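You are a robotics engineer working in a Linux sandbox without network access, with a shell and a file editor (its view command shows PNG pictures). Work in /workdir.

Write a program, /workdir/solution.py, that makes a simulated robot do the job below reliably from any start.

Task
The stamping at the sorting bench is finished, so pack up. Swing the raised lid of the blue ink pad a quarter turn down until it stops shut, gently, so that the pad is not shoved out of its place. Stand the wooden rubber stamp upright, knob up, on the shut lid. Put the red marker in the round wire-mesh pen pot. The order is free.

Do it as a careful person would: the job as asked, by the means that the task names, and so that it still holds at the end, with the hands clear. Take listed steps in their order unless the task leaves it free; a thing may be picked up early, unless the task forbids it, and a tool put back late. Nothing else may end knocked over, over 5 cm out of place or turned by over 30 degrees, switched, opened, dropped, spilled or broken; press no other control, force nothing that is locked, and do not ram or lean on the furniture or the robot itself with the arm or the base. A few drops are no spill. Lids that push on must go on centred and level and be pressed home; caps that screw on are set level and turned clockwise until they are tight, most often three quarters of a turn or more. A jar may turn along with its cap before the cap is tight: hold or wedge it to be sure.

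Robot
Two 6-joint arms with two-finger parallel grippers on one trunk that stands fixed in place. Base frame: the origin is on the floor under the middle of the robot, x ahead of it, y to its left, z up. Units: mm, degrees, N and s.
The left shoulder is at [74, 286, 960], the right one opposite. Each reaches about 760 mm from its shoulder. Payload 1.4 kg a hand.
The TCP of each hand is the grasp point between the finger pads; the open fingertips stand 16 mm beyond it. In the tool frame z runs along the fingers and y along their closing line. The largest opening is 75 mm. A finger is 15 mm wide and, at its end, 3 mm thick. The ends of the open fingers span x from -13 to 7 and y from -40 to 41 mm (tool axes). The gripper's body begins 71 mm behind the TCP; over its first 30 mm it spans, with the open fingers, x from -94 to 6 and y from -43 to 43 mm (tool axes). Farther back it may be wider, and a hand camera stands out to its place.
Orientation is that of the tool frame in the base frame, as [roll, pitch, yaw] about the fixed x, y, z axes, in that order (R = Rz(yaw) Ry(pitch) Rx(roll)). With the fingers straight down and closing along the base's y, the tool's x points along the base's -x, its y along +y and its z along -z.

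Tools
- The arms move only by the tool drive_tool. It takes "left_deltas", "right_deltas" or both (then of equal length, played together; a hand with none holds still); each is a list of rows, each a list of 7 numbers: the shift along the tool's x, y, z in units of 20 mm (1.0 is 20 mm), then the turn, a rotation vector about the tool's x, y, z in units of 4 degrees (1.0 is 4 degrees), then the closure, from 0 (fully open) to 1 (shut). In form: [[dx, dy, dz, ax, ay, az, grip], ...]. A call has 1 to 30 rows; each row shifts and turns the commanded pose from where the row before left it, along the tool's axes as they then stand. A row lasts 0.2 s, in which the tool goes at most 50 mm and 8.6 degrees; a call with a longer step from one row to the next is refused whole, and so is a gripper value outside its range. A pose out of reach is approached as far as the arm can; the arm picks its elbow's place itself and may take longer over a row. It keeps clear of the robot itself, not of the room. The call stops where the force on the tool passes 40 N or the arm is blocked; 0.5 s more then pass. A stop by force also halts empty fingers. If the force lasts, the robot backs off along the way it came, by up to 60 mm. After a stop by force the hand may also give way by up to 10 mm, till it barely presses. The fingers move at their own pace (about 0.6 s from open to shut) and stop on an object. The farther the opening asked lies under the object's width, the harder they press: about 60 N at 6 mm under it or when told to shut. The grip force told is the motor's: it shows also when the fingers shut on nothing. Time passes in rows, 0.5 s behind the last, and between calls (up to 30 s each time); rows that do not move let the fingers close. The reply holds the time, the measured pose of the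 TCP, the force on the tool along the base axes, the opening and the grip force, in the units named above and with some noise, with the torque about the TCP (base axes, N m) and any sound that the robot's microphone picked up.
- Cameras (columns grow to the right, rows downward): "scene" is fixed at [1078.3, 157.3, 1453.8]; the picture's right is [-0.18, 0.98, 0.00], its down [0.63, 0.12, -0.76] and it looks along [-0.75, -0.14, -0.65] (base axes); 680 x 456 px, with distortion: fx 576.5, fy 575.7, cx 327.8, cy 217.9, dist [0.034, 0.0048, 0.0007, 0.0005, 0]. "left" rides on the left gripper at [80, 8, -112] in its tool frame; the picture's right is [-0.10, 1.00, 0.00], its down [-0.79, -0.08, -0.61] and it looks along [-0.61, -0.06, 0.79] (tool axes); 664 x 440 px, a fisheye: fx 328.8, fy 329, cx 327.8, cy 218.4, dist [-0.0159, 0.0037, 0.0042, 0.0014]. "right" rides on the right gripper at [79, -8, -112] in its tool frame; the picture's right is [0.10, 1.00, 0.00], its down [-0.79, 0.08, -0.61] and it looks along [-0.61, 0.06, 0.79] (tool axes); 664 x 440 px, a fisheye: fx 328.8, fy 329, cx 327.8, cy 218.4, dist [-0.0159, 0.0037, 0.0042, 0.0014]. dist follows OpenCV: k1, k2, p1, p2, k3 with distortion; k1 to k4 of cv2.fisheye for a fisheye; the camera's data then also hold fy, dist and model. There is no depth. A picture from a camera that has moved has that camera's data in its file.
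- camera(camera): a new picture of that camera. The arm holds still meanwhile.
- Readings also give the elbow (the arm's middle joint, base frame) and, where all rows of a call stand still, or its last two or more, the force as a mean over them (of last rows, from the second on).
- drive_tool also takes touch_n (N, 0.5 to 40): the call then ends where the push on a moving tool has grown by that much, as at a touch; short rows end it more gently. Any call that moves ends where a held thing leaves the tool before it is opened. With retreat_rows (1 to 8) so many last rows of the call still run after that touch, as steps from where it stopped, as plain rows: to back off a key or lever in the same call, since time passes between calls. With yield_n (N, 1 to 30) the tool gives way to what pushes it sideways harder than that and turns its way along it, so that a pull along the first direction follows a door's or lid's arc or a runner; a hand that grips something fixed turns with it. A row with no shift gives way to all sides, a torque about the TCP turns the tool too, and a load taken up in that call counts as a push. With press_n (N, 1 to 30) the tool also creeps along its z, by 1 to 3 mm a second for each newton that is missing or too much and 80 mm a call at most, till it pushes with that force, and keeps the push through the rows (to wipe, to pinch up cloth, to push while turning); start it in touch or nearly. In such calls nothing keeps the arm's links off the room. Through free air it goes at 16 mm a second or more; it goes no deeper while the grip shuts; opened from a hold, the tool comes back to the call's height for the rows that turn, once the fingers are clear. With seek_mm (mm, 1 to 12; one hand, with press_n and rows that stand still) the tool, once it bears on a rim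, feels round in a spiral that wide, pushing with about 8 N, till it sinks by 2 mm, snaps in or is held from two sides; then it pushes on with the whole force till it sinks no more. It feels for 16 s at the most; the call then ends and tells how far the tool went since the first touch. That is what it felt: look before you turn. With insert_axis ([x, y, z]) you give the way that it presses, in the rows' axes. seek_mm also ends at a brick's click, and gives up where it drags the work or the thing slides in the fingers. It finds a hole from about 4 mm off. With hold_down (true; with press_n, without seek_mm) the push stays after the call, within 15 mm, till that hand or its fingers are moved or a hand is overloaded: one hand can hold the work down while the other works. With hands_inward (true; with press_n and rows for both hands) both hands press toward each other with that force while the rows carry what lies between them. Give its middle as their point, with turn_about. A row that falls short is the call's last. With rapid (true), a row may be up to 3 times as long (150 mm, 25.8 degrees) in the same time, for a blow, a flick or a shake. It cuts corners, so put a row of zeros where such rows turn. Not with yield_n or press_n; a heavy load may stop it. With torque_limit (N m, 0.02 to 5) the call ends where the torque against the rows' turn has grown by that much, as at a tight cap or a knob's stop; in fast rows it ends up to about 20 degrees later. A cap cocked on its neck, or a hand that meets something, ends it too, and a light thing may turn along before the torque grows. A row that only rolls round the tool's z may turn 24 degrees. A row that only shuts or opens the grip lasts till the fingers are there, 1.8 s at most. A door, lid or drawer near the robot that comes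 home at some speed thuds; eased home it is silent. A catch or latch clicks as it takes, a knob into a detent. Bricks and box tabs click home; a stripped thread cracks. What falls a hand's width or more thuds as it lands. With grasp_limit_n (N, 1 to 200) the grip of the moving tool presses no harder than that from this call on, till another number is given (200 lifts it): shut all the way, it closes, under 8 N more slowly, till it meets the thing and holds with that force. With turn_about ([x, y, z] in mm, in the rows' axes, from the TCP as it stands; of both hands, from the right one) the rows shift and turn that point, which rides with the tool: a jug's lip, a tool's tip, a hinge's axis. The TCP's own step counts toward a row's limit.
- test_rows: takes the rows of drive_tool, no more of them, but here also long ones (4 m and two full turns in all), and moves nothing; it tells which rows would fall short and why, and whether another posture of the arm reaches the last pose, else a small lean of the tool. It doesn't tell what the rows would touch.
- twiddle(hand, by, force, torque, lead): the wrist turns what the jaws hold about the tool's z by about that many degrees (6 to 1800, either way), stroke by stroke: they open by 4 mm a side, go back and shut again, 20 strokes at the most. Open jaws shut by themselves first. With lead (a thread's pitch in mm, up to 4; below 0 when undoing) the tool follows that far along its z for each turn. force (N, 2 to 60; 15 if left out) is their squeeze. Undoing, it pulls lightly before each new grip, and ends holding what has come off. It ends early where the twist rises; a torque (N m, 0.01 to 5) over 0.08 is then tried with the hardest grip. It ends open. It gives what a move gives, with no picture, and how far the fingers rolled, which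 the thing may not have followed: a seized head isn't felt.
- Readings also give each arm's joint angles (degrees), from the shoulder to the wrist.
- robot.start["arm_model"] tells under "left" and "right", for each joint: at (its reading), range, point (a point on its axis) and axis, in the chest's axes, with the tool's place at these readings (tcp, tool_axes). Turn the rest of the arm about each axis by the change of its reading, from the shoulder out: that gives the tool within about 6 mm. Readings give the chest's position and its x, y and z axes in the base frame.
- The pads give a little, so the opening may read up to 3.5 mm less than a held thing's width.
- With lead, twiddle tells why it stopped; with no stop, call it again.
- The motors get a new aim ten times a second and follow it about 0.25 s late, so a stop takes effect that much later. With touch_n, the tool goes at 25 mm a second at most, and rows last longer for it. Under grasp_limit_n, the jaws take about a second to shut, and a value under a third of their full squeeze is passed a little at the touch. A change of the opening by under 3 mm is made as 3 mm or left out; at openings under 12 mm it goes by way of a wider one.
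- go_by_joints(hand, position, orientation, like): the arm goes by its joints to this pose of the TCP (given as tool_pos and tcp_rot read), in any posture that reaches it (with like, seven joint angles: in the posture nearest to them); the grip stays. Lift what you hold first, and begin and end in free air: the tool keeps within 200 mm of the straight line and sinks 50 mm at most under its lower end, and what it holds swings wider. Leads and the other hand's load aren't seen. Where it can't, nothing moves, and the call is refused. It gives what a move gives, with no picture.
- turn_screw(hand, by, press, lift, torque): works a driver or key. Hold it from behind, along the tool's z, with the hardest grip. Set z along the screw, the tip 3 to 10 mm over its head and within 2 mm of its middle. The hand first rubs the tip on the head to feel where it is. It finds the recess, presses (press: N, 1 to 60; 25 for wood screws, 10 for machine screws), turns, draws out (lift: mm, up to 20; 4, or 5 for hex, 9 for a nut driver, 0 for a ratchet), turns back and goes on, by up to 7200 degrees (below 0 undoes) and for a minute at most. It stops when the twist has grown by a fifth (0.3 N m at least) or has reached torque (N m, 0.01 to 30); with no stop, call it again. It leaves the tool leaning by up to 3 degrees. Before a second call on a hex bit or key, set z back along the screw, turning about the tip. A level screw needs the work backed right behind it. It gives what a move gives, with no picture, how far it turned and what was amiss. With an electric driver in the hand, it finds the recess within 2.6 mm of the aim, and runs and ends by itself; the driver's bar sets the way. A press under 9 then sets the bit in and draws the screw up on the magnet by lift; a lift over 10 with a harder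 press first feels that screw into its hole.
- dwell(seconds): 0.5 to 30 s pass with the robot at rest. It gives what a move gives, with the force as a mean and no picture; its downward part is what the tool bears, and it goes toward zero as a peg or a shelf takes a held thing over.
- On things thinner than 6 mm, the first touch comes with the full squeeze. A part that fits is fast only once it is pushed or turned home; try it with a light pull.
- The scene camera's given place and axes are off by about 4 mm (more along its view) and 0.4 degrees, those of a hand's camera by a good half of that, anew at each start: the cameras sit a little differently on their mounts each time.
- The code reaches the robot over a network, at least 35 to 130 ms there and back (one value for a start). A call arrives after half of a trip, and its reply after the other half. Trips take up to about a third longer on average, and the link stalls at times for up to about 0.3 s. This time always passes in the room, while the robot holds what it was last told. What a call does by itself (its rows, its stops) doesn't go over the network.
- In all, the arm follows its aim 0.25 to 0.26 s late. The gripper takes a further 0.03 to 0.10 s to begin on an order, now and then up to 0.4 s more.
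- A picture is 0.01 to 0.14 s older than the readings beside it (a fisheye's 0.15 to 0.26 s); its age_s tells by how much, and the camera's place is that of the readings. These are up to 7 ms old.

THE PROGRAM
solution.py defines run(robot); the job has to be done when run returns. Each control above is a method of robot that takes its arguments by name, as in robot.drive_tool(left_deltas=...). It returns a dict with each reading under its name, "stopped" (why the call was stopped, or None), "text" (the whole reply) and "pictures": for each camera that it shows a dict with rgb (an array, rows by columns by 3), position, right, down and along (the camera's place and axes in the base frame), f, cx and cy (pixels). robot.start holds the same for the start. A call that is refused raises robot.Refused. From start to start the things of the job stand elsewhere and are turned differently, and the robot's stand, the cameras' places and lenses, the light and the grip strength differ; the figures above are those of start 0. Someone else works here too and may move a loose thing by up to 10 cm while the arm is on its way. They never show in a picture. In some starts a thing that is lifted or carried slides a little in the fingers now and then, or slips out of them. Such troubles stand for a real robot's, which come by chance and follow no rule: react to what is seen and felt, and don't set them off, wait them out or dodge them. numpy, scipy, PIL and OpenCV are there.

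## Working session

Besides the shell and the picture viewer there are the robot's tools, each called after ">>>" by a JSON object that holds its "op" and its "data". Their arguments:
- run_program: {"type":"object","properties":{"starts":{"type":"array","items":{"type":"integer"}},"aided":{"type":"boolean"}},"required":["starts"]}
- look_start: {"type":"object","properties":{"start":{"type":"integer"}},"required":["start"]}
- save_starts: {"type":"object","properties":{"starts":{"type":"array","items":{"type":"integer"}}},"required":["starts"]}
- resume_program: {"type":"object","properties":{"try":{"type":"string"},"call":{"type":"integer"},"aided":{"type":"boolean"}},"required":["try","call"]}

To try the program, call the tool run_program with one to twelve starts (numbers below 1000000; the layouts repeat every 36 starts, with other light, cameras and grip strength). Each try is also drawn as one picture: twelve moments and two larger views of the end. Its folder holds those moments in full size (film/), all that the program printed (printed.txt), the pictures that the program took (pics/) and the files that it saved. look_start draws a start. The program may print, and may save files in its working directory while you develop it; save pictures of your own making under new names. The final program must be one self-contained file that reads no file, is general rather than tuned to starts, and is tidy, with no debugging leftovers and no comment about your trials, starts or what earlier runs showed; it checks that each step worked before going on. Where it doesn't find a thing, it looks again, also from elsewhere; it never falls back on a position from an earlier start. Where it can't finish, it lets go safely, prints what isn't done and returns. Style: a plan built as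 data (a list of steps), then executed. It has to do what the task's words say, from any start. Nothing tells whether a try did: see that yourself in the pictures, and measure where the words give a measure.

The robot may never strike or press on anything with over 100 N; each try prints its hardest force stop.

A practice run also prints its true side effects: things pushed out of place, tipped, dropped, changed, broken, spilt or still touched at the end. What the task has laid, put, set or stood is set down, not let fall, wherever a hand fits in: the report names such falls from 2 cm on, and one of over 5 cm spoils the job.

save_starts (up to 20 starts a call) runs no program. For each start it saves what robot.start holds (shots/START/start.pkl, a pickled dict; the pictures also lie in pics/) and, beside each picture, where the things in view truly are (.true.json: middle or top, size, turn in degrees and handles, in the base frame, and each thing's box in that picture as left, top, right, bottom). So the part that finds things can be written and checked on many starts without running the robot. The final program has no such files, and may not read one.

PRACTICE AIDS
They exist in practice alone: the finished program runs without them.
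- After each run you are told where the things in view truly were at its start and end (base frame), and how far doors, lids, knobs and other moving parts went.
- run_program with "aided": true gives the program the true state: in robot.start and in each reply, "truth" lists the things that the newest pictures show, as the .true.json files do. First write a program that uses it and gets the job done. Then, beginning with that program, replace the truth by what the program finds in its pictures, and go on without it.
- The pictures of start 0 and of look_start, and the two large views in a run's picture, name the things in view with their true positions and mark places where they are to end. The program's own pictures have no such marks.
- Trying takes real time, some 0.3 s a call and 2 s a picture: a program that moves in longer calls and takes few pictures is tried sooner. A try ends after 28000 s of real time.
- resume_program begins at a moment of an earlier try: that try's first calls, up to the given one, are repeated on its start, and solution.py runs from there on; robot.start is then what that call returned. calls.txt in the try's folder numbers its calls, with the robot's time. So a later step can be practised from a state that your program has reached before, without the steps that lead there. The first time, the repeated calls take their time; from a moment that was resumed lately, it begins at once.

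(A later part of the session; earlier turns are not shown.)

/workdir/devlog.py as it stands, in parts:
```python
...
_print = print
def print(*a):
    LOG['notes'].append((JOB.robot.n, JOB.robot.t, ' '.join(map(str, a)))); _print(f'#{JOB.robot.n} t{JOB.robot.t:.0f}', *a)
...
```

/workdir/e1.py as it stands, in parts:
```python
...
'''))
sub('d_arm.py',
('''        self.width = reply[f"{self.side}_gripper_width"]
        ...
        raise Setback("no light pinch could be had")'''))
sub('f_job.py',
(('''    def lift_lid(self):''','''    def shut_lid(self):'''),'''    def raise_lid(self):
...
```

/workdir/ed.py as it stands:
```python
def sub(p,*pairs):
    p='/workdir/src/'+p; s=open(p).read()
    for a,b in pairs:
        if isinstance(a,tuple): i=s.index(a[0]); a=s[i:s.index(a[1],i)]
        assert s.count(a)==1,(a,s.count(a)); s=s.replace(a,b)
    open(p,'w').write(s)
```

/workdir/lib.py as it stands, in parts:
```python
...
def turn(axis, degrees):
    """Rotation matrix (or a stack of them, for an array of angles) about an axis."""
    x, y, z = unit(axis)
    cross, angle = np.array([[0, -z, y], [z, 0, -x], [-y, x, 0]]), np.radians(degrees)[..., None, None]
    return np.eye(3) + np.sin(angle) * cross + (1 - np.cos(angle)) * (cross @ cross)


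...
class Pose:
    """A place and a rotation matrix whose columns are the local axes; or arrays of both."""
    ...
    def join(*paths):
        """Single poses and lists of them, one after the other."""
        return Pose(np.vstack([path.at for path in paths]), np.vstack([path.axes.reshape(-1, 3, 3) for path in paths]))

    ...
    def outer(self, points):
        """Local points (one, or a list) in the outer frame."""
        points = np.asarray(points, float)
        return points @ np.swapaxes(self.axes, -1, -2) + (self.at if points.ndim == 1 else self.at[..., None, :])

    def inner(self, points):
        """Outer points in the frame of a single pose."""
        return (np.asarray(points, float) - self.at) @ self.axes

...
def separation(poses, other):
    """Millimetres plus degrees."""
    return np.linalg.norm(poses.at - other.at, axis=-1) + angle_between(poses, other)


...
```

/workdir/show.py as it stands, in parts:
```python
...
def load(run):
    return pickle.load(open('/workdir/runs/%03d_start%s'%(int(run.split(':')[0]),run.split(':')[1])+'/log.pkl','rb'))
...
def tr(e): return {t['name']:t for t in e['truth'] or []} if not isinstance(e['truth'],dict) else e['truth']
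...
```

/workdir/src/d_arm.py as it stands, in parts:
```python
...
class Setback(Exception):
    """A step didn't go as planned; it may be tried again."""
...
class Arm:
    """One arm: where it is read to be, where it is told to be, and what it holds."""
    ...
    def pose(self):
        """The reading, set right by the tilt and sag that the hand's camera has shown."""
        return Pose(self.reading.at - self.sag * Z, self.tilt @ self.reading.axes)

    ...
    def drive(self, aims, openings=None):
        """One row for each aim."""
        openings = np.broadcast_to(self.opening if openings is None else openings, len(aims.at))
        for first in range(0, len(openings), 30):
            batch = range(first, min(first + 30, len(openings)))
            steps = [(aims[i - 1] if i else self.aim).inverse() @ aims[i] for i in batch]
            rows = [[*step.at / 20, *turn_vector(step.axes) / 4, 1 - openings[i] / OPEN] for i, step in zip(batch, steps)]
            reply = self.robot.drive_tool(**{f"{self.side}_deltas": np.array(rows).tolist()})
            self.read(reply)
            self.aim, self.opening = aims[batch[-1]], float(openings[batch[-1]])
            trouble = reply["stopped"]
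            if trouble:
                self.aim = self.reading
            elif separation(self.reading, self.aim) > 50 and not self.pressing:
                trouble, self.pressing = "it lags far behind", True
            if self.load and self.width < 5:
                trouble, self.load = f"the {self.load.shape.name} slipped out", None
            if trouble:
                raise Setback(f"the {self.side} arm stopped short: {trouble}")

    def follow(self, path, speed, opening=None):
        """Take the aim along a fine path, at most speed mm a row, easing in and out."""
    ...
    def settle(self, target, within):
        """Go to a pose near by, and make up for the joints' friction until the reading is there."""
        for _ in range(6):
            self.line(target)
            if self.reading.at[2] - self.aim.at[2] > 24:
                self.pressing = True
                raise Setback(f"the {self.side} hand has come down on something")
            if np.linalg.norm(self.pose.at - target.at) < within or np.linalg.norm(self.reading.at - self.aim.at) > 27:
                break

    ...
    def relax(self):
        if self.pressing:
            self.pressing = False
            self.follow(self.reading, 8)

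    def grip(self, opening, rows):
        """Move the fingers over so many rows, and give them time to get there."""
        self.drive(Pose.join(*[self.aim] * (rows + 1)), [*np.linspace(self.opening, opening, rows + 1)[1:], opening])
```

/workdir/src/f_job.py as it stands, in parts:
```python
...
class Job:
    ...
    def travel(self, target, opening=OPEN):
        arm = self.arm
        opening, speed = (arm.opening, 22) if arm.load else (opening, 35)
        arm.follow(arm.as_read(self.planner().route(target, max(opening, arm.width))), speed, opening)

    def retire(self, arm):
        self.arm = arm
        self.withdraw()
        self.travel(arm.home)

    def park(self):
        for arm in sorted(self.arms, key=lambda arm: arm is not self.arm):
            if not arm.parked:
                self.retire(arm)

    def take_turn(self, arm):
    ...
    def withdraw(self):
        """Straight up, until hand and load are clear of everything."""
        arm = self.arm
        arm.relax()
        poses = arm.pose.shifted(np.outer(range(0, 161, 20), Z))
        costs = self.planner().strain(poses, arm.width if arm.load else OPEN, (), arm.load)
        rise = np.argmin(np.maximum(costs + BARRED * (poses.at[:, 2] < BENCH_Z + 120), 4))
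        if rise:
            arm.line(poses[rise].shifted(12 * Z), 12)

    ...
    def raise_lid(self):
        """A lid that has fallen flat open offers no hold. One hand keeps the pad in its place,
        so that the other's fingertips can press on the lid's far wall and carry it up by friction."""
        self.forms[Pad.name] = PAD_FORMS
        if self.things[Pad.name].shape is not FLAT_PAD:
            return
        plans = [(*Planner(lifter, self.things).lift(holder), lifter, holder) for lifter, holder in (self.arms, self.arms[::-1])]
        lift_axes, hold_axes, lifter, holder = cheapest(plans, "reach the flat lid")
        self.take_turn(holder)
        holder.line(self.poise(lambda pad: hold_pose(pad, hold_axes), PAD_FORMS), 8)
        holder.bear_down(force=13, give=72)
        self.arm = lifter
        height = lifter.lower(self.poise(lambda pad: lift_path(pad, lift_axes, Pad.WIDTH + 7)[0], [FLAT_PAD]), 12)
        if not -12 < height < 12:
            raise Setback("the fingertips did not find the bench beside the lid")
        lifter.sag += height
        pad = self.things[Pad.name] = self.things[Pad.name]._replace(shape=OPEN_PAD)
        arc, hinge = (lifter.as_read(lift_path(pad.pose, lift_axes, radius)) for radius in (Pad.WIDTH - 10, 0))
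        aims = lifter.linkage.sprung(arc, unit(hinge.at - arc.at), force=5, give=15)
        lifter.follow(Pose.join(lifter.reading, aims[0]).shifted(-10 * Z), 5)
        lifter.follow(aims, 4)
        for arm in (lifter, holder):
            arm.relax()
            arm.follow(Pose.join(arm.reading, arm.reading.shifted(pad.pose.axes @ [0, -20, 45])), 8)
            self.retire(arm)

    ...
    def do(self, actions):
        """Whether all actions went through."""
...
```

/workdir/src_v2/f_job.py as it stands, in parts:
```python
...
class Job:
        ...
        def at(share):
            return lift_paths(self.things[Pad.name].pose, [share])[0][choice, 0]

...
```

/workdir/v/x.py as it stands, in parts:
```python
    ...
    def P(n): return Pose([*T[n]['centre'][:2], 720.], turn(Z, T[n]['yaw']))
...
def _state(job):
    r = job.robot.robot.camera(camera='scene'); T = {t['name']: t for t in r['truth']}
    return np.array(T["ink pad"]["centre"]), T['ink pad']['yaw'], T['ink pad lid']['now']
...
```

>>> {"op": "run_program", "data": {"starts": [9,16,19,0,5,12], "aided": true}}

```text
start 9: the program ran to its end; ended at 191 s after 91 calls; force stops 0; side effects: ink pad is still touched; picture: runs/042_start9/film.png
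truly, at the start (base frame, mm): ink pad lid middle [495.0, -55.0, 764.0], turned to 85.0 degrees (shut 0.0, open 180.0); rubber stamp middle [314.0, -197.0, 759.0], turned -63.0 degrees; ink pad middle [496.0, -94.0, 726.0], turned 2.0 degrees; red marker middle [465.0, 105.0, 727.0], turned -90.0 degrees; pen pot middle [389.0, 275.0, 769.0], turned 102.0 degrees; marker cap middle [532.0, 105.0, 727.0], turned -90.0 degrees
truly, at the end (base frame, mm): ink pad lid middle [493.0, -21.0, 733.0], turned to 162.2 degrees (shut 0.0, open 180.0); rubber stamp middle [314.0, -197.0, 759.0], turned -63.0 degrees; ink pad middle [496.0, -93.0, 726.0], turned 3.0 degrees; red marker middle [465.0, 105.0, 727.0], turned -90.0 degrees; pen pot middle [389.0, 275.0, 769.0], turned 102.0 degrees; marker cap middle [532.0, 105.0, 727.0], turned -90.0 degrees; oblong transfer offcut middle [700.0, -227.0, 725.0], its own corners [[685.0, -202.0, 724.0], [687.0, -254.0, 724.0], [715.0, -253.0, 724.0], [713.0, -201.0, 724.0]], 100% lying open; cut-out transfer middle [723.0, -211.0, 725.0], its own corners [[697.0, -186.0, 724.0], [697.0, -235.0, 726.0], [749.0, -217.0, 724.0], [749.0, -204.0, 724.0]], 100% lying open; oblong clear tub middle [699.0, 41.0, 754.0], turned -92.0 degrees; pointed transfer offcut middle [736.0, -261.0, 724.0], its own corners [[721.0, -251.0, 724.0], [721.0, -251.0, 724.0], [747.0, -273.0, 724.0], [750.0, -252.0, 724.0]], 100% lying open; coral bowl middle [864.0, -111.0, 763.0], turned -90.0 degrees; blank grey slip middle [693.0, -443.0, 731.0], its own corners [[681.0, -416.0, 730.0], [684.0, -471.0, 730.0], [705.0, -470.0, 730.0], [702.0, -415.0, 729.0]], 100% lying open; low clear tub middle [875.0, 46.0, 750.0], turned -90.0 degrees; yellow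 note middle [872.0, -338.0, 726.0], its own corners [[835.0, -324.0, 725.0], [858.0, -375.0, 728.0], [909.0, -353.0, 729.0], [886.0, -301.0, 727.0]], 100% lying open; transfer sheet middle [819.0, -419.0, 728.0], its own corners [[650.0, -331.0, 724.0], [849.0, -608.0, 730.0], [989.0, -507.0, 727.0], [790.0, -231.0, 724.0]], 100% lying open
truly, parts that move: ink pad lid turns from 0 (shut) to 180 (open) degrees: 85 at the start, 82.3 to 180 on the way, 162.2 at the end
1 # 8 lid 82.3 pad [-0. -1.] 0.0
#83 t186 setback: the left arm stopped short: it lags far behind
#84 t187 setback: the left arm stopped short: it lags far behind
#85 t188 setback: the left arm stopped short: it lags far behind
#86 t189 setback: the left arm stopped short: it lags far behind
Traceback (most recent call last):
  File "solution.py", line 1602, in run
    try: _run(_Spy(robot))
         ~~~~^^^^^^^^^^^^^
  File "solution.py", line 1639, in _exp
    _truth_things(job); n = job.robot.n; job.attempt([(Job.raise_lid,)]); job.park(); b = _state(job)
                                                                          ~~~~~~~~^^
  File "solution.py", line 1148, in park
    self.retire(arm)
    ~~~~~~~~~~~^^^^^
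  File "solution.py", line 1143, in retire
    self.travel(arm.home)
    ~~~~~~~~~~~^^^^^^^^^^
  File "solution.py", line 1138, in travel
    arm.follow(arm.as_read(self.planner().route(target, max(opening, arm.width))), speed, opening)
    ~~~~~~~~~~^^^^^^^^^^^^^^^^^^^^^^^^^^^^^^^^^^^^^^^^^^^^^^^^^^^^^^^^^^^^^^^^^^^^^^^^^^^^^^^^^^^^
  File "solution.py", line 775, in follow
    self.drive(Pose.join(*(path[i].toward(path[i + 1], [mark - i]) for i, mark in zip(before, marks))), opening)
    ~~~~~~~~~~^^^^^^^^^^^^^^^^^^^^^^^^^^^^^^^^^^^^^^^^^^^^^^^^^^^^^^^^^^^^^^^^^^^^^^^^^^^^^^^^^^^^^^^^^^^^^^^^^^
  File "solution.py", line 763, in drive
    raise Setback(f"the {self.side} arm stopped short: {trouble}")
<run_path>.Setback: the left arm stopped short: it lags far behind

start 16: the program ran to its end; ended at 215 s after 95 calls; force stops 0; side effects: none; picture: runs/042_start16/film.png
truly, at the start (base frame, mm): ink pad lid middle [546.0, -148.0, 764.0], turned to 85.0 degrees (shut 0.0, open 180.0); rubber stamp middle [427.0, -262.0, 759.0], turned 146.0 degrees; ink pad middle [572.0, -119.0, 726.0], turned 138.0 degrees; red marker middle [565.0, 55.0, 727.0], turned -90.0 degrees; pen pot middle [448.0, 184.0, 769.0], turned -180.0 degrees
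truly, at the end (base frame, mm): ink pad lid middle [530.0, -160.0, 723.0], turned to 180.0 degrees (shut 0.0, open 180.0); rubber stamp middle [427.0, -262.0, 759.0], turned 146.0 degrees; ink pad middle [581.0, -107.0, 726.0], turned 136.0 degrees; red marker middle [565.0, 55.0, 727.0], turned -90.0 degrees; pen pot middle [448.0, 184.0, 769.0], turned -180.0 degrees
truly, parts that move: ink pad lid turns from 0 (shut) to 180 (open) degrees: 85 at the start, 74.7 to 180 on the way, 180 at the end
1 # 8 lid 74.7 pad [ 0. -5.] -1.0
2 # 53 lid 180.0 pad [  2. -12.] -1.0

start 19: the program ran to its end; ended at 191 s after 87 calls; force stops 0; side effects: none; picture: runs/042_start19/film.png
truly, at the start (base frame, mm): ink pad lid middle [500.0, -94.0, 764.0], turned to 85.0 degrees (shut 0.0, open 180.0); rubber stamp middle [351.0, -317.0, 759.0], turned 153.0 degrees; ink pad middle [500.0, -133.0, 726.0], turned 0.0 degrees; red marker middle [515.0, 55.0, 727.0], turned -90.0 degrees; pen pot middle [347.0, 146.0, 769.0], turned 17.0 degrees; marker cap middle [581.0, 55.0, 727.0], turned -90.0 degrees
truly, at the end (base frame, mm): ink pad lid middle [565.0, -109.0, 765.0], turned to 82.9 degrees (shut 0.0, open 180.0); rubber stamp middle [351.0, -317.0, 759.0], turned 153.0 degrees; ink pad middle [571.0, -146.0, 726.0], turned 8.0 degrees; red marker middle [515.0, 55.0, 727.0], turned -90.0 degrees; pen pot middle [347.0, 146.0, 769.0], turned 17.0 degrees
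truly, parts that move: ink pad lid turns from 0 (shut) to 180 (open) degrees: 85 at the start, 82.8 to 180 on the way, 82.9 at the end; large catalogue cover turns from 0 (shut) to 178 (open) degrees: -0 at the start, -0 to -0 on the way, -0 at the end
1 # 8 lid 180.0 pad [-0. -1.] 1.0
2 # 46 lid 82.9 pad [ 2. -5.] -3.0

start 0: the program ran to its end; ended at 187 s after 83 calls; force stops 0; side effects: none; picture: runs/042_start0/film.png
truly, at the start (base frame, mm): ink pad lid middle [424.0, -157.0, 764.0], turned to 85.0 degrees (shut 0.0, open 180.0); rubber stamp middle [567.0, -231.0, 759.0], turned 124.0 degrees; ink pad middle [463.0, -162.0, 726.0], turned 83.0 degrees; red marker middle [565.0, 55.0, 727.0], turned -90.0 degrees; pen pot middle [427.0, 309.0, 769.0], turned -148.0 degrees
truly, at the end (base frame, mm): ink pad lid middle [391.0, -152.0, 723.0], turned to 180.0 degrees (shut 0.0, open 180.0); rubber stamp middle [567.0, -231.0, 759.0], turned 124.0 degrees; ink pad middle [463.0, -162.0, 726.0], turned 83.0 degrees; red marker middle [565.0, 55.0, 727.0], turned -90.0 degrees; pen pot middle [427.0, 309.0, 769.0], turned -148.0 degrees
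truly, parts that move: ink pad lid turns from 0 (shut) to 180 (open) degrees: 85 at the start, 85 to 180 on the way, 180 at the end
#36 t82 setback: the fingertips did not find the bench beside the lid
1 # 8 lid 180.0 pad [ 0. -1.] 0.0
#72 t161 setback: the fingertips did not find the bench beside the lid
2 # 45 lid 180.0 pad [0. 0.] 0.0

start 5: the program ran to its end; ended at 141 s after 53 calls; force stops 0; side effects: none; picture: runs/042_start5/film.png
truly, at the start (base frame, mm): ink pad lid middle [490.0, -53.0, 764.0], turned to 85.0 degrees (shut 0.0, open 180.0); rubber stamp middle [374.0, -112.0, 759.0], turned 70.0 degrees; ink pad middle [527.0, -40.0, 726.0], turned 109.0 degrees; red marker middle [515.0, 55.0, 727.0], turned -90.0 degrees; pen pot middle [574.0, 161.0, 769.0], turned 133.0 degrees; marker cap middle [581.0, 55.0, 727.0], turned -90.0 degrees
truly, at the end (base frame, mm): ink pad lid middle [440.0, -134.0, 723.0], turned to 180.0 degrees (shut 0.0, open 180.0); rubber stamp middle [374.0, -112.0, 759.0], turned 70.0 degrees; ink pad middle [513.0, -129.0, 726.0], turned 94.0 degrees; red marker middle [515.0, 55.0, 727.0], turned -90.0 degrees; pen pot middle [574.0, 161.0, 769.0], turned 133.0 degrees
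truly, parts that move: ink pad lid turns from 0 (shut) to 180 (open) degrees: 85 at the start, 84.4 to 180 on the way, 180 at the end
#25 t71 setback: there is no free way to move the right hand
1 # 13 lid 180.0 pad [1. 1.] 0.0
#43 t119 setback: there is no free way to move the right hand
2 # 31 lid 180.0 pad [0. 0.] 0.0

start 12: the program ran to its end; ended at 196 s after 88 calls; force stops 0; side effects: none; picture: runs/042_start12/film.png
truly, at the start (base frame, mm): ink pad lid middle [595.0, -142.0, 764.0], turned to 85.0 degrees (shut 0.0, open 180.0); rubber stamp middle [469.0, -380.0, 759.0], turned -21.0 degrees; ink pad middle [607.0, -105.0, 726.0], turned 161.0 degrees; red marker middle [565.0, 5.0, 727.0], turned -90.0 degrees; pen pot middle [434.0, 108.0, 769.0], turned 10.0 degrees
truly, at the end (base frame, mm): ink pad lid middle [608.0, -110.0, 765.0], turned to 78.6 degrees (shut 0.0, open 180.0); rubber stamp middle [469.0, -380.0, 759.0], turned -21.0 degrees; ink pad middle [620.0, -77.0, 726.0], turned 160.0 degrees; red marker middle [565.0, 5.0, 727.0], turned -90.0 degrees; pen pot middle [434.0, 108.0, 769.0], turned 10.0 degrees
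truly, parts that move: ink pad lid turns from 0 (shut) to 180 (open) degrees: 85 at the start, 78.6 to 180 on the way, 78.6 at the end
1 # 8 lid 180.0 pad [ -2. -24.] 2.0
2 # 47 lid 78.6 pad [-1. -8.] -3.0
```

```bash
cd /workdir; export OMP_NUM_THREADS=1 OPENBLAS_NUM_THREADS=1; cat > t_moved.py <<'E'
from show import *
for d in sorted(glob.glob('/workdir/runs/0*')):
    try: L=pickle.load(open(d+'/log.pkl','rb'))
    except Exception: continue
    prev={}; out=[]
    for e in L['views']:
        if not e['truth']: continue
        T=tr(e)
        for n in ('ink pad','pen pot','red marker','rubber stamp'):
            if n in T:
                c=np.array(T[n]['centre'])
                if n in prev and np.linalg.norm(c-prev[n][0])>18 and abs(c[2]-prev[n][0][2])<2 and c[2]<{'ink pad':728,'pen pot':771,'red marker':729,'rubber stamp':761}[n]:
                    dl=((c-prev[n][0])@turn(Z,prev[n][1]))[:2].round().tolist()
                    out.append(f"{n[-6:]}#{prev[n][3]}-{e['n']}{(e['where'] or ['',''])[-2:]} d{dl} yaw{(T[n]['yaw']-prev[n][1]+180)%360-180:.0f}"+(f" lid {prev[n][2]}->{T.get('ink pad lid',{}).get('now')}" if n=='ink pad' else ''))
                prev[n]=(c,T[n]['yaw'],T.get('ink pad lid',{}).get('now'),e['n'])
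    if out: print(d[14:],' | '.join(out)[:330])
    else: print(d[14:],end='; ')
E
python t_moved.py
```

```text
Traceback (most recent call last):
  File "/workdir/t_moved.py", line 6, in <module>
    for e in L['views']:
             ~^^^^^^^^^
TypeError: list indices must be integers or slices, not str
```

```bash
cd /workdir; export OMP_NUM_THREADS=1 OPENBLAS_NUM_THREADS=1; sed -i "s/    prev={}; out=\[\]/    if not isinstance(L,dict) or 'views' not in L: continue\n    prev={}; out=[]/; s/if not e\['truth'\]: continue/if not e.get('truth'): continue/" t_moved.py; python t_moved.py | sed "s/_start/:/g; s/'//g"
```

```text
004:0; 005:0; 005:5; 005:9; 006:0; 006:9; 007:0; 007:7; 007:9; 008:18; 008:23; 008:7; 008:9; 009:1; 009:2; 009:3 nk pad#8-31[inspect, look] d[-23.0, -49.0] yaw-2 lid 85.0->-0.0
009:4; 009:5; 009:6; 009:7; 009:8; 010:10; 010:11; 010:12; 010:13 nk pad#32-45[check_lid, look] d[46.0, -42.0] yaw-2 lid 85.0->-0.0
011:10; 011:13; 011:14; 011:15 nk pad#11-14[shut_lid, confirm] d[26.0, -52.0] yaw5 lid 85.0->180.0
011:16; 011:17 marker#41-46[check_marker, look] d[-5.0, -18.0] yaw1
011:19 nk pad#10-15[shut_lid, confirm] d[65.0, -44.0] yaw9 lid 85.0->180.0
011:20; 011:21; 011:22; 011:24; 011:32; 012:19; 013:19; 014:19; 015:19; 016:19; 017:19; 018:19; 019:19; 020:19; 021:19; 022:19; 023:19; 024:19 nk pad#7-27[look] d[3.0, -27.0] yaw4 lid 180.0->180.0 | nk pad#29-44[look] d[1.0, -33.0] yaw1 lid 180.0->180.0 | nk pad#46-61[look] d[1.0, -19.0] yaw1 lid 180.0->180.0
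025:19; 026:19; 027:19; 028:19; 029:19; 030:19; 031:19; 032:19; 033:19; 034:0; 034:16 nk pad#30-57[touch_down, look] d[2.0, -31.0] yaw1 lid 180.0->180.0 | nk pad#75-100[touch_down, look] d[-3.0, -27.0] yaw-1 lid 180.0->180.0
034:7; 034:9; 035:16; 036:15; 036:16; 036:3; 036:9; 037:14; 037:15; 037:19; 037:20; 037:24; 037:32; 039:0 nk pad#9-11[shut_lid, confirm] d[85.0, 7.0] yaw12 lid 85.0->85.4
039:1; 039:2 en pot#29-32[pick, look] d[-6.0, 88.0] yaw-1
039:27; 039:28; 039:29; 039:3 nk pad#12-23[locate, glance] d[-55.0, -28.0] yaw-1 lid 85.0->-0.0
039:30; 039:31; 039:33; 039:34; 039:35; 040:4; 040:5 nk pad#13-16[confirm, glance] d[-94.0, -6.0] yaw-16 lid 85.0->86.2
040:6  stamp#110-117[do, check_stamp] d[-36.0, 41.0] yaw-43
040:7 nk pad#14-18[confirm, glance] d[51.0, -4.0] yaw8 lid 85.0->86.2
041:10 nk pad#13-16[confirm, glance] d[-47.0, 3.0] yaw-7 lid 85.0->85.4 | nk pad#16-17[shut_lid, confirm] d[-48.0, -3.0] yaw-8 lid 85.4->85.5
041:4  stamp#114-121[do, check_stamp] d[-0.0, -34.0] yaw-1
041:5 nk pad#13-16[confirm, glance] d[-81.0, -5.0] yaw-13 lid 85.0->86.2
041:7; 041:8  stamp#65-67[confirm, glance] d[-8.0, -65.0] yaw-1
041:9 nk pad#13-16[confirm, glance] d[-59.0, -14.0] yaw-8 lid 85.0->103.9 | nk pad#16-17[shut_lid, confirm] d[-34.0, -15.0] yaw-12 lid 103.9->180.0 |  stamp#231-238[do, check_stamp] d[2.0, 26.0] yaw9
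042:0; 042:12 nk pad#24-49[look, glance] d[-2.0, -24.0] yaw2 lid 180.0->180.0
042:16; 042:19; 042:5; 042:9; 
```

```bash
cd /workdir; export OMP_NUM_THREADS=1 OPENBLAS_NUM_THREADS=1; python show.py 42:0 moves 8 37 | cut -c1-140; python show.py 42:0 finds 8 37 | grep -v "glance\| any " | cut -c1-200; echo; python show.py 42:9 moves 55 87 | cut -c1-140;  python show.py 42:5 moves 13 27 | cut -c1-140
```

```text
9 31.5 r 28 poise/face/travel [434.6, -274.7, 847.1] lag [-1.3, -0.7, 0.9] 0.8 F [-4, 1, 0] w 74.8  
12 39.5 r 5 raise_lid/poise/travel [477.3, -179.7, 801.4] lag [0.9, 1.1, 3.3] 0.4 F [-6, -1, 2] w 0.0  
15 45.9 r 3 raise_lid/poise/settle [476.9, -176.1, 772.8] lag [4.4, -0.3, 7.0] 0.8 F [-2, 0, 2] w 0.0  
16 46.6 r 1 raise_lid/poise/settle [474.5, -176.2, 768.3] lag [5.2, -1.3, 6.7] 1.2 F [2, 0, 2] w 0.0  
17 48.0 r 4 attempt/do/raise_lid [473.6, -173.9, 750.4] lag [5.0, 0.1, 8.5] 1.2 F [0, 0, 3] w 0.0  
18 50.2 r 8 attempt/do/raise_lid [473.4, -175.8, 747.5] lag [29.6, 19.9, 38.4] 8.7 F [1, -1, 13] w 0.0  
19 57.1 l 30 poise/face/travel [472.7, 271.5, 910.1] lag [-0.1, 2.1, 5.2] 0.7 F [0, -1, 2] w 75.0  
20 62.1 l 22 poise/face/travel [421.1, -33.6, 839.6] lag [1.9, 0.7, 5.4] 0.7 F [1, -1, 1] w 75.0  
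23 68.5 l 6 raise_lid/poise/travel [341.2, -137.0, 783.5] lag [1.5, 2.5, 2.0] 0.3 F [-2, 4, 2] w 0.0  
26 73.9 l 3 raise_lid/poise/settle [339.7, -142.2, 751.6] lag [0.8, 0.9, 1.8] 0.5 F [-2, 5, 2] w 0.0  
27 74.9 l 2 do/raise_lid/lower [340.7, -142.8, 747.9] lag [1.8, -1.1, 4.7] 0.4 F [-2, 2, 3] w 0.0  
28 75.7 l 1 do/raise_lid/lower [341.0, -142.8, 743.0] lag [2.6, -2.7, 5.3] 0.4 F [0, 1, 2] w 0.0  
29 76.4 l 1 do/raise_lid/lower [340.6, -142.3, 740.8] lag [2.8, -3.9, 6.9] 0.6 F [-1, 1, 2] w 0.0  
30 77.2 l 1 do/raise_lid/lower [339.4, -140.9, 738.0] lag [2.1, -3.9, 7.2] 0.6 F [1, 0, 2] w 0.0  
31 78.0 l 1 do/raise_lid/lower [339.0, -139.5, 734.2] lag [1.5, -3.2, 6.4] 0.5 F [1, -1, 1] w 0.0  
32 78.7 l 1 do/raise_lid/lower [338.1, -138.9, 729.9] lag [0.6, -2.6, 5.1] 0.3 F [-1, 2, 2] w 0.0  
33 79.5 l 1 do/raise_lid/lower [338.3, -138.8, 727.1] lag [0.8, -2.5, 5.3] 0.4 F [0, 1, 2] w 0.0  
34 80.2 l 1 do/raise_lid/lower [338.3, -137.6, 723.6] lag [0.8, -1.3, 4.8] 0.2 F [-1, 0, 1] w 0.0  
35 81.0 l 1 do/raise_lid/lower [337.5, -137.4, 720.4] lag [0.0, -1.1, 4.6] 0.2 F [-1, 2, 2] w 0.0  
36 81.8 l 1 do/raise_lid/lower [337.6, -136.7, 717.5] lag [0.1, -0.4, 4.7] 0.2 F [0, 2, 3] w 0.0  
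37 85.3 l 15 attempt/do/withdraw [337.3, -133.7, 835.2] lag [-0.2, 2.6, -9.6] 0.9 F [2, -3, -5] w 0.0  
11 right poise/look again FLAT_PAD share 1.0 -> ('FLAT_PAD', [463, -168, 728], 1.43, 'tilt', 2.2, 'sag', 1.9) off 9 {} 
14 right poise/confirm again FLAT_PAD share 0.74 -> ('FLAT_PAD', [460, -163, 728], 1.15, 'tilt', 0.8, 'sag', 0.5) off 6 {} 
22 left poise/look again FLAT_PAD share 0.96 -> ('FLAT_PAD', [460, -169, 728], 1.54, 'tilt', 3.7, 'sag', -2.7) off 7 {} 
25 left poise/confirm again FLAT_PAD share 0.37 -> ('FLAT_PAD', [466, -177, 728], 0.85, 'tilt', 1.9, 'sag', 0.1) off 10 {} 

57 140.3 r 3 raise_lid/poise/travel [493.4, -117.2, 792.9] lag [-0.6, -2.7, 2.7] 0.2 F [-8, -3, 1] w 0.0  
60 145.8 r 4 raise_lid/poise/settle [499.7, -115.4, 757.4] lag [1.4, -1.6, 2.5] 0.4 F [-3, -1, 4] w 0.0  
61 147.2 r 4 attempt/do/raise_lid [501.6, -115.1, 743.0] lag [5.2, -0.3, 7.7] 0.9 F [0, 0, 4] w 0.0  
62 149.8 r 10 attempt/do/raise_lid [500.8, -115.7, 740.9] lag [36.0, 24.8, 45.0] 9.8 F [-1, 0, 12] w 0.0  
63 155.2 l 22 poise/face/travel [428.9, -6.9, 838.3] lag [-1.4, 3.2, 2.5] 0.1 F [-7, 5, 1] w 75.1  
66 159.8 l 4 raise_lid/poise/travel [494.8, 26.1, 786.4] lag [-0.6, -1.4, 4.6] 0.4 F [-1, 0, 1] w 0.0  
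69 164.3 l 3 raise_lid/poise/settle [498.6, 31.3, 753.1] lag [0.9, -1.4, 3.8] 0.6 F [-8, 3, 2] w 0.0  
70 165.3 l 2 do/raise_lid/lower [499.4, 30.8, 748.9] lag [2.5, -1.6, 6.0] 0.7 F [-1, 0, 2] w 0.0  
71 166.1 l 1 do/raise_lid/lower [499.3, 30.6, 745.2] lag [3.6, -1.7, 7.4] 0.8 F [0, -1, 0] w 0.0  
72 166.9 l 1 do/raise_lid/lower [498.6, 30.6, 740.7] lag [4.0, -1.8, 6.6] 0.8 F [-1, -1, 2] w 0.0  
73 167.7 l 1 do/raise_lid/lower [497.4, 31.6, 737.8] lag [3.7, -0.9, 6.7] 0.8 F [-1, -1, 2] w 0.0  
74 168.4 l 1 do/raise_lid/lower [497.5, 31.5, 737.1] lag [4.0, -0.5, 9.0] 0.8 F [-1, 0, 4] w 0.0  
75 169.2 l 1 do/raise_lid/lower [497.1, 30.4, 736.9] lag [3.8, -1.2, 11.8] 0.8 F [-2, 1, 4] w 0.0  
76 170.0 l 1 do/raise_lid/lower [497.2, 30.7, 736.6] lag [4.0, -1.1, 14.5] 0.8 F [-2, 1, 7] w 0.0  
77 171.0 l 2 do/raise_lid/lower [496.8, 29.8, 737.7] lag [3.6, -2.0, 4.1] 0.8 F [0, -1, 1] w 0.0  
78 173.6 l 10 attempt/do/raise_lid [501.3, 17.8, 737.8] lag [1.0, 17.5, 2.5] 2.8 F [-2, 4, 3] w 0.0  
79 180.2 l 30 attempt/do/raise_lid [497.4, -52.4, 796.3] lag [1.7, 0.3, 3.7] 0.6 F [-7, 6, 1] w 0.0  
80 181.0 l 1 attempt/do/raise_lid [497.5, -54.6, 796.7] lag [1.4, 0.3, 4.4] 0.6 F [-6, 5, 1] w 0.0  
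81 183.4 l 9 attempt/do/raise_lid [500.6, -74.4, 847.5] lag [2.0, 0.2, 5.8] 0.8 F [-6, 7, -1] w 0.0  
82 184.9 l 4 raise_lid/retire/withdraw [499.8, -74.1, 878.4] lag [1.2, 0.5, 4.7] 0.7 F [-4, 4, 0] w 0.0  
83 185.9 l 26 raise_lid/retire/travel [498.6, -72.5, 882.6] lag [264.8, -579.3, -138.0] 21.7 F [-2, 2, -1] w 74.5  {'left hand out of reach,
84 186.9 l 30 attempt/do/withdraw [500.7, -76.2, 889.2] lag [204.3, -446.1, -98.8] 17.4 F [0, 1, 1] w 74.5  {'left hand out of reach, approa
85 187.9 l 30 attempt/do/withdraw [499.1, -78.4, 887.4] lag [135.3, -301.0, -68.0] 11.8 F [-1, 2, 2] w 74.5  {'left hand out of reach, appro
86 188.9 l 30 attempt/do/withdraw [498.2, -80.3, 886.2] lag [58.8, -134.7, -31.2] 5.2 F [-1, 1, 1] w 74.5  {'left hand out of reach, approac
87 189.9 l 25 attempt/do/withdraw [498.0, -83.5, 884.0] lag [-0.2, -3.2, -2.2] 0.3 F [0, 1, 2] w 74.5  {'left hand out of reach, approached 
14 48.2 l 24 poise/face/travel [422.6, -55.2, 843.4] lag [-2.8, 4.5, 1.1] 0.8 F [-5, 3, 1] w 75.0  
17 56.0 l 6 raise_lid/poise/travel [526.0, -124.9, 799.8] lag [0.7, 0.7, 4.9] 0.9 F [-11, 7, 1] w 0.0  
20 62.2 l 4 raise_lid/poise/settle [530.7, -130.1, 764.9] lag [1.5, -1.4, 6.7] 0.7 F [-10, 7, 3] w 0.0  
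21 63.6 l 4 attempt/do/raise_lid [529.9, -129.4, 746.7] lag [1.5, -2.7, 10.5] 0.8 F [4, -3, 1] w 0.0  
22 66.6 l 12 attempt/do/raise_lid [528.4, -129.2, 743.0] lag [30.3, -33.7, 61.9] 11.9 F [2, -1, 7] w 0.0  
23 70.6 r 15 poise/face/travel [408.8, -197.3, 853.9] lag [-3.4, -2.8, 0.3] 0.5 F [-2, -1, 1] w 75.0  
26 78.8 r 15 park/retire/travel [236.1, -502.9, 1018.3] lag [2.6, 3.8, -0.9] 0.3 F [-1, 4, -3] w 75.0  
27 82.0 l 13 park/retire/withdraw [527.9, -129.9, 746.7] lag [-0.5, -0.7, 3.7] 0.3 F [-6, 4, 3] w 0.0  
```

View /workdir/runs/042_start9/film.png

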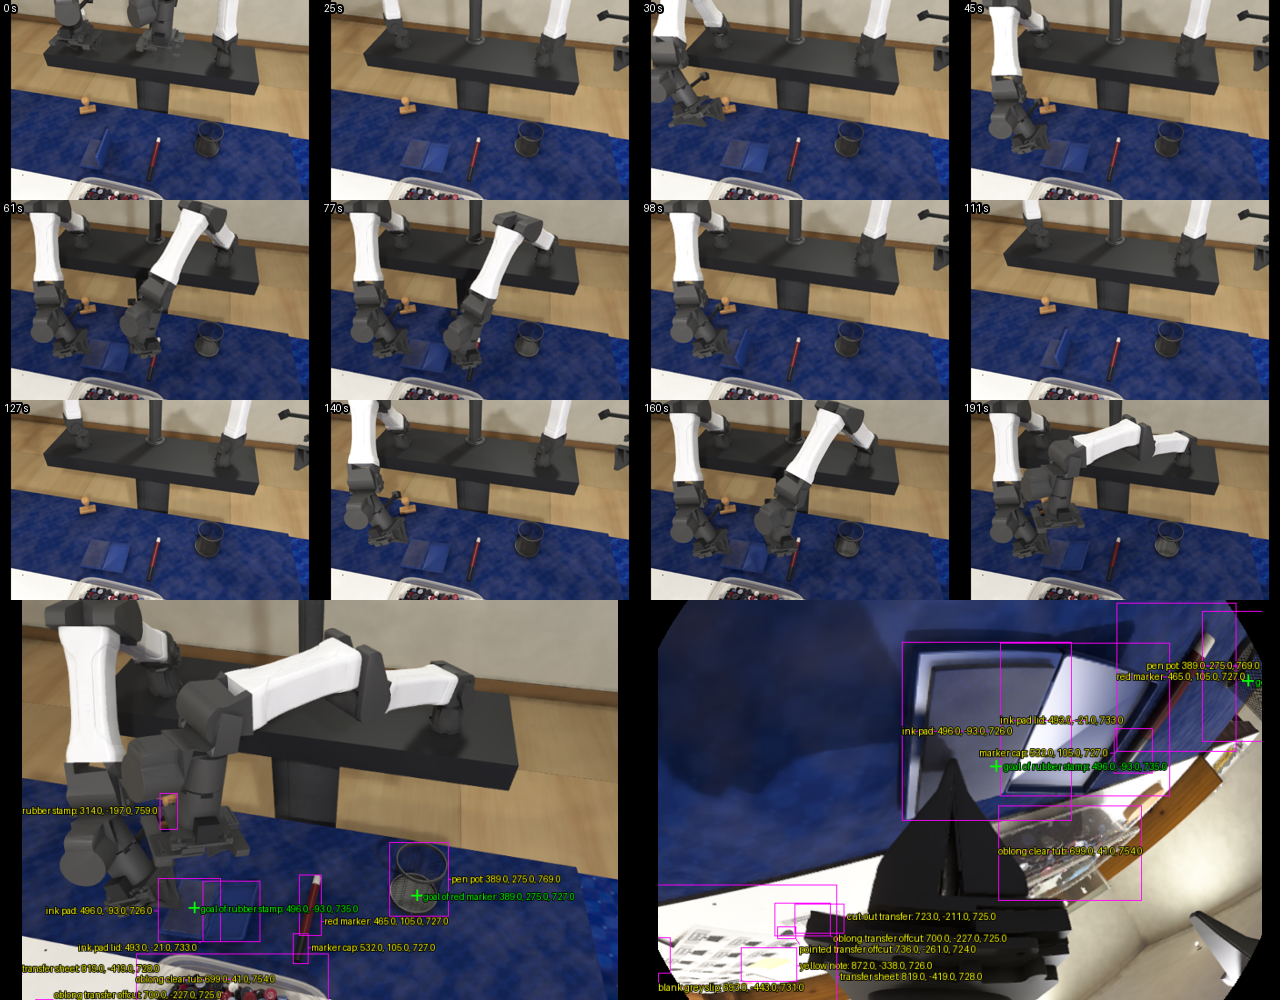

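```bash
cd /workdir; export OMP_NUM_THREADS=1 OPENBLAS_NUM_THREADS=1; python show.py 42:9 moves 83 83 | cut -c100-700; for s in 12 16 19; do python show.py 42:$s moves 0 100 | grep "do/raise_lid " | cut -c1-130; echo; done; grep -n "raise_lid" -r runs/042_start12/calls.txt | head -2; sed -n 78,82p runs/042_start9/calls.txt | cut -c1-300
```

```text
 2, -1] w 74.5  {'left hand out of reach, approached as far as the arm can': "row 1 (row 1: the arm can't take that pose from this posture; short by 10.0 mm and 0.0 degrees)"}
17 51.1 l 4 attempt/do/raise_lid [608.0, -94.6, 747.8] lag [2.3, -3.7, 11.5] 0.9 F [-4, 3, 2] w 0.0  
18 54.1 l 12 attempt/do/raise_lid [606.1, -93.7, 745.4] lag [36.2, -27.0, 62.6] 11.3 F [2, -2, 7] w 0.0  
36 81.3 r 10 attempt/do/raise_lid [580.2, -210.6, 739.7] lag [-1.6, -10.1, 3.0] 1.4 F [-1, -1, 1] w 0.0  
37 88.0 r 30 attempt/do/raise_lid [593.5, -153.8, 809.2] lag [-1.9, -5.6, 15.8] 0.4 F [-8, -3, 5] w 0.0  
38 88.8 r 1 attempt/do/raise_lid [595.2, -152.1, 809.7] lag [-1.2, -5.8, 16.5] 0.4 F [-8, -3, 5] w 0.0  
39 91.7 r 11 attempt/do/raise_lid [601.5, -134.8, 856.8] lag [-0.6, -1.5, 2.1] 0.5 F [-7, -1, -1] w 0.0  
42 101.8 l 13 attempt/do/raise_lid [607.2, -95.5, 748.9] lag [1.1, -1.8, 3.5] 0.7 F [-2, 3, 0] w 0.0  
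43 104.3 l 9 attempt/do/raise_lid [612.9, -77.0, 782.8] lag [-1.2, -0.3, -11.1] 0.6 F [8, -6, -4] w 0.0  
55 134.5 l 3 attempt/do/raise_lid [621.7, -75.4, 745.2] lag [4.0, -3.3, 13.3] 1.4 F [-5, 2, 2] w 0.0  
56 137.3 l 11 attempt/do/raise_lid [620.3, -74.4, 742.9] lag [36.6, -24.9, 63.0] 11.4 F [0, 0, 7] w 0.0  
75 163.8 r 11 attempt/do/raise_lid [587.4, -190.1, 739.0] lag [-6.5, -15.0, 3.2] 2.4 F [0, -2, 1] w 0.0  
76 170.4 r 30 attempt/do/raise_lid [605.7, -123.1, 817.1] lag [2.9, 0.8, 23.5] 1.8 F [-8, -2, 6] w 0.0  
77 171.5 r 2 attempt/do/raise_lid [610.0, -114.8, 817.6] lag [5.3, 5.4, 24.5] 2.7 F [-8, -2, 5] w 0.0  
78 174.7 r 13 attempt/do/raise_lid [616.3, -97.6, 866.9] lag [-0.2, -1.7, 4.3] 0.5 F [-6, -4, 0] w 0.0  
81 184.6 l 13 attempt/do/raise_lid [623.1, -72.7, 745.7] lag [2.8, 1.7, 2.8] 0.6 F [-4, 2, 1] w 0.0  
82 187.1 l 9 attempt/do/raise_lid [629.0, -53.3, 780.6] lag [-0.6, 0.5, -10.1] 0.7 F [1, -1, -2] w 0.0  

16 46.9 l 4 attempt/do/raise_lid [582.3, -111.0, 744.7] lag [4.9, -1.7, 15.8] 1.5 F [-9, 5, 4] w 0.0  
17 49.7 l 11 attempt/do/raise_lid [582.6, -109.4, 742.2] lag [33.5, -26.7, 63.3] 11.5 F [0, -1, 5] w 0.0  
38 83.7 r 10 attempt/do/raise_lid [505.1, -211.8, 735.7] lag [-14.9, -14.3, 3.8] 4.2 F [-8, -4, 6] w 0.0  
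39 90.3 r 30 attempt/do/raise_lid [555.5, -154.7, 814.2] lag [6.2, 0.9, 23.1] 2.4 F [-8, -2, 4] w 0.0  
40 91.1 r 1 attempt/do/raise_lid [560.3, -150.9, 814.1] lag [9.4, 3.3, 23.1] 3.1 F [-6, -2, 5] w 0.0  
41 94.3 r 13 attempt/do/raise_lid [574.7, -137.4, 863.1] lag [0.7, -1.1, 4.0] 0.6 F [-12, -5, -1] w 0.0  
44 107.8 l 13 attempt/do/raise_lid [584.2, -108.3, 745.8] lag [1.6, 1.1, 3.6] 0.5 F [-2, 1, 1] w 0.0  
45 110.2 l 9 attempt/do/raise_lid [594.0, -94.2, 776.8] lag [-3.9, -0.5, -14.0] 1.3 F [-2, 1, -2] w 0.0  
62 154.8 l 4 attempt/do/raise_lid [578.4, -99.6, 746.2] lag [3.1, 0.2, 10.3] 0.7 F [-3, 3, 3] w 0.0  
63 157.8 l 12 attempt/do/raise_lid [577.3, -97.0, 743.2] lag [35.5, -27.3, 62.2] 11.5 F [0, 0, 7] w 0.0  
82 184.0 r 10 attempt/do/raise_lid [501.7, -194.3, 735.6] lag [-10.6, -9.8, 1.5] 3.2 F [-11, -5, 7] w 0.0  
83 190.6 r 30 attempt/do/raise_lid [540.7, -146.1, 794.8] lag [-0.6, -1.1, 3.1] 0.7 F [2, 0, 0] w 0.0  
84 191.6 r 2 attempt/do/raise_lid [543.9, -142.4, 795.3] lag [-0.7, -0.1, 3.9] 0.7 F [-8, -3, 0] w 0.0  
85 194.0 r 9 attempt/do/raise_lid [556.3, -128.7, 837.7] lag [-1.6, -0.6, -2.6] 0.4 F [-4, -3, -1] w 0.0  
88 204.3 l 13 attempt/do/raise_lid [578.5, -98.6, 746.7] lag [1.2, -1.6, 3.5] 0.8 F [6, -4, 0] w 0.0  
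89 206.6 l 9 attempt/do/raise_lid [588.2, -83.7, 779.1] lag [-4.3, 0.6, -12.6] 1.3 F [4, -3, -3] w 0.0  

17 47.4 r 4 attempt/do/raise_lid [571.6, -160.8, 746.6] lag [1.4, 0.8, 10.2] 0.4 F [-3, 0, 1] w 0.0  
18 50.3 r 11 attempt/do/raise_lid [570.3, -161.0, 744.0] lag [40.7, 21.2, 54.9] 10.7 F [2, 0, 12] w 0.0  
35 78.2 l 11 attempt/do/raise_lid [543.5, -33.9, 745.0] lag [-0.0, 19.6, -0.8] 3.3 F [-7, 8, 5] w 0.0  
36 84.8 l 30 attempt/do/raise_lid [550.8, -102.5, 806.4] lag [1.0, 1.3, 6.9] 0.6 F [-5, 5, 0] w 0.0  
37 86.0 l 3 attempt/do/raise_lid [553.9, -109.2, 804.7] lag [2.1, 0.8, 6.0] 0.6 F [-10, 9, 1] w 0.0  
38 88.7 l 10 attempt/do/raise_lid [561.1, -127.6, 856.0] lag [3.3, 1.2, 6.3] 0.6 F [-2, 3, -1] w 0.0  
41 99.8 r 12 attempt/do/raise_lid [572.1, -161.1, 747.0] lag [1.8, -0.1, 3.0] 0.4 F [7, 0, 0] w 0.0  
42 102.3 r 9 attempt/do/raise_lid [571.1, -180.0, 779.8] lag [-4.9, 0.7, -12.2] 1.4 F [2, 0, -2] w 0.0  
56 131.0 r 4 attempt/do/raise_lid [570.5, -161.4, 746.3] lag [3.8, 1.0, 11.0] 1.0 F [2, 0, 5] w 0.0  
57 133.9 r 11 attempt/do/raise_lid [568.8, -161.8, 743.5] lag [40.3, 21.1, 54.6] 10.6 F [-6, 0, 13] w 0.0  
75 160.3 l 10 attempt/do/raise_lid [545.6, -34.4, 743.6] lag [0.9, 17.0, -1.3] 2.5 F [-7, 7, 4] w 0.0  
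76 167.0 l 30 attempt/do/raise_lid [555.6, -113.0, 823.8] lag [4.2, -11.1, 25.8] 3.9 F [-10, 8, 3] w 0.0  
77 168.4 l 3 attempt/do/raise_lid [559.9, -117.2, 824.3] lag [6.6, -9.2, 27.1] 4.3 F [0, 0, 2] w 0.0  
78 171.6 l 13 attempt/do/raise_lid [565.0, -134.5, 875.5] lag [1.1, 2.3, 6.2] 0.8 F [-8, 7, -1] w 0.0  
80 181.2 r 12 attempt/do/raise_lid [572.2, -164.8, 746.7] lag [3.4, -3.0, 3.2] 0.8 F [0, 0, 0] w 0.0  
81 183.7 r 9 attempt/do/raise_lid [572.1, -185.7, 781.8] lag [-4.1, -1.3, -9.9] 1.1 F [1, 0, -3] w 0.0  

78 169.2 s drive_tool
79 170.0 s drive_tool
80 171.0 s drive_tool
81 173.6 s drive_tool
82 180.2 s drive_tool
```

```bash
cd /workdir; export OMP_NUM_THREADS=1 OPENBLAS_NUM_THREADS=1; python show.py 42:0 views "[22,25]" 1; cp v/s.png v/s1.png; python - <<'E'
from PIL import Image
a=Image.open('/workdir/v/s1.png'); b=Image.open('/workdir/runs/042_start0/pics/'+sorted(f for f in __import__('os').listdir('/workdir/runs/042_start0/pics') if f.endswith('scene.png'))[5])
c=Image.new('RGB',(a.width+b.width,max(a.height,b.height))); c.paste(a,(0,0)); c.paste(b,(a.width,0)); c.save('/workdir/v/s.png')
E
```

```text
[22, 25]
```

View /workdir/v/s.png

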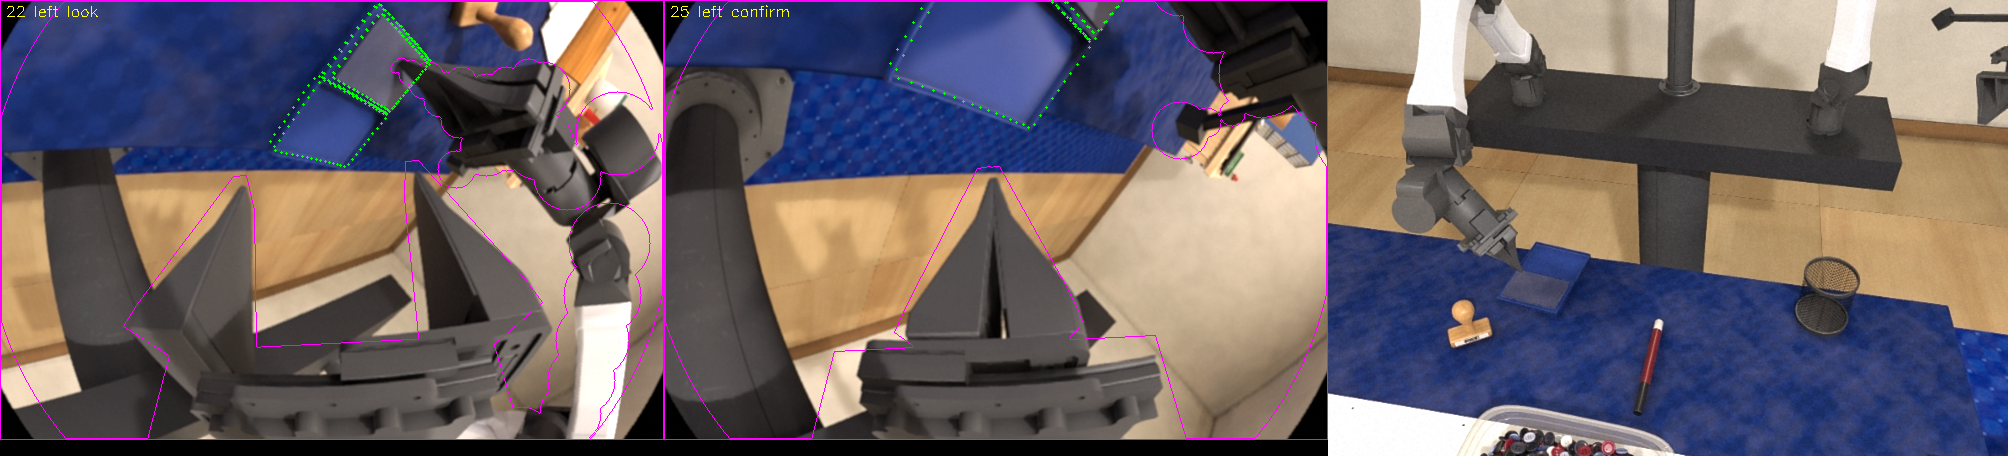

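```bash
cd /workdir; export OMP_NUM_THREADS=1 OPENBLAS_NUM_THREADS=1; cat > t_tmp.py <<'E'
from ed import sub
sub('f_job.py',('''        if not -12 < height < 12:
            raise Setback("the fingertips did not find the bench beside the lid")
        lifter.sag += height
''','''        if height > 12:
            raise Setback("the fingertips came down on something beside the lid")
        lifter.sag += height if height > -12 else 0
'''),
('''        opening, speed = (arm.opening, 22) if arm.load else (opening, 35)
''','''        opening, speed = (arm.opening, 22) if arm.load else (opening, 35)
        if opening < arm.opening:
            arm.grip(opening, 3)
'''),
('''        self.travel(arm.home)
''','''        self.travel(arm.home, arm.opening)
'''),
('''        for arm in sorted(self.arms, key=lambda arm: arm is not self.arm):
            if not arm.parked:
                self.retire(arm)
''','''        """Both arms go home. Where one is stuck, the other makes room first."""
        for arm in 2 * sorted(self.arms, key=lambda arm: arm is not self.arm):
            if not arm.parked:
                self.do([(Job.retire, arm)])
        if not all(arm.parked for arm in self.arms):
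            raise Setback("the hands are not clear of the bench")
'''))
sub('d_arm.py',('''                trouble, self.pressing = "it lags far behind", True
''','''                trouble = "it lags far behind"
                self.relax()
'''),
('''                self.pressing = True
                raise Setback(f"the {self.side} hand has come down''','''                self.relax()
                raise Setback(f"the {self.side} hand has come down'''),
('''        if self.pressing:
            self.pressing = False
            self.follow(self.reading, 8)
''','''        """Bring the aim back to where the hand is."""
        self.pressing = True
        try:
            self.follow(self.reading, np.clip(separation(self.reading, self.aim) / 12, 8, 35))
        finally:
            self.pressing = False
'''))
sub('f_job.py',('''        arm.relax()
        poses''','''        if arm.pressing:
            arm.relax()
        poses'''))
E
python t_tmp.py; cat > exp14.py <<'E'
VARIANTS = [1, 2]
_follow = Arm.follow
def _f2(arm, path, speed, opening=None):
    if speed != 4 or path.at.ndim < 2: return _follow(arm, path, speed, opening)
    out = []; a = _state(JOB); P = Pose([*A0[0][:2], 720.], turn(Z, A0[1]))
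    def note():
        s = _state(JOB); d = (s[0] - A0[0]) @ P.axes
        tip = P.inner(arm.pose.outer(16 * Z)) - d * [1, 1, 0] - [0, 36, 8]
        lag = (arm.reading.at - arm.aim.at) @ P.axes
        out.append(f'lid{s[2]:.0f} pad{d[1]:.0f} tip x{tip[0]:.0f} r{np.hypot(*tip[1:]):.0f} a{np.degrees(np.arctan2(tip[2], -tip[1])) % 360:.0f} lag{lag.round().astype(int).tolist()}'.replace(', ', ','))
    note()
    for i, j in ((0, 4), (4, 7), (7, 11), (11, 17), (17, 25)): _follow(arm, path[i:j], speed); note()
    _print(arm.side, 'z', (arm.pose.axes[:, 2] @ P.axes).round(2).tolist(), 'y', (arm.pose.axes[:, 1] @ P.axes).round(2).tolist(), '\n  ' + '\n  '.join(out))
Arm.follow = _f2
_rl = Job.raise_lid
def _r2(job):
    global A0; A0 = _state(job); _rl(job)
Job.raise_lid = _r2
E
cat exp4.py exp12.py exp14.py > v/x.py; ./mk.sh v/x.py
```

```text
(no output)
```

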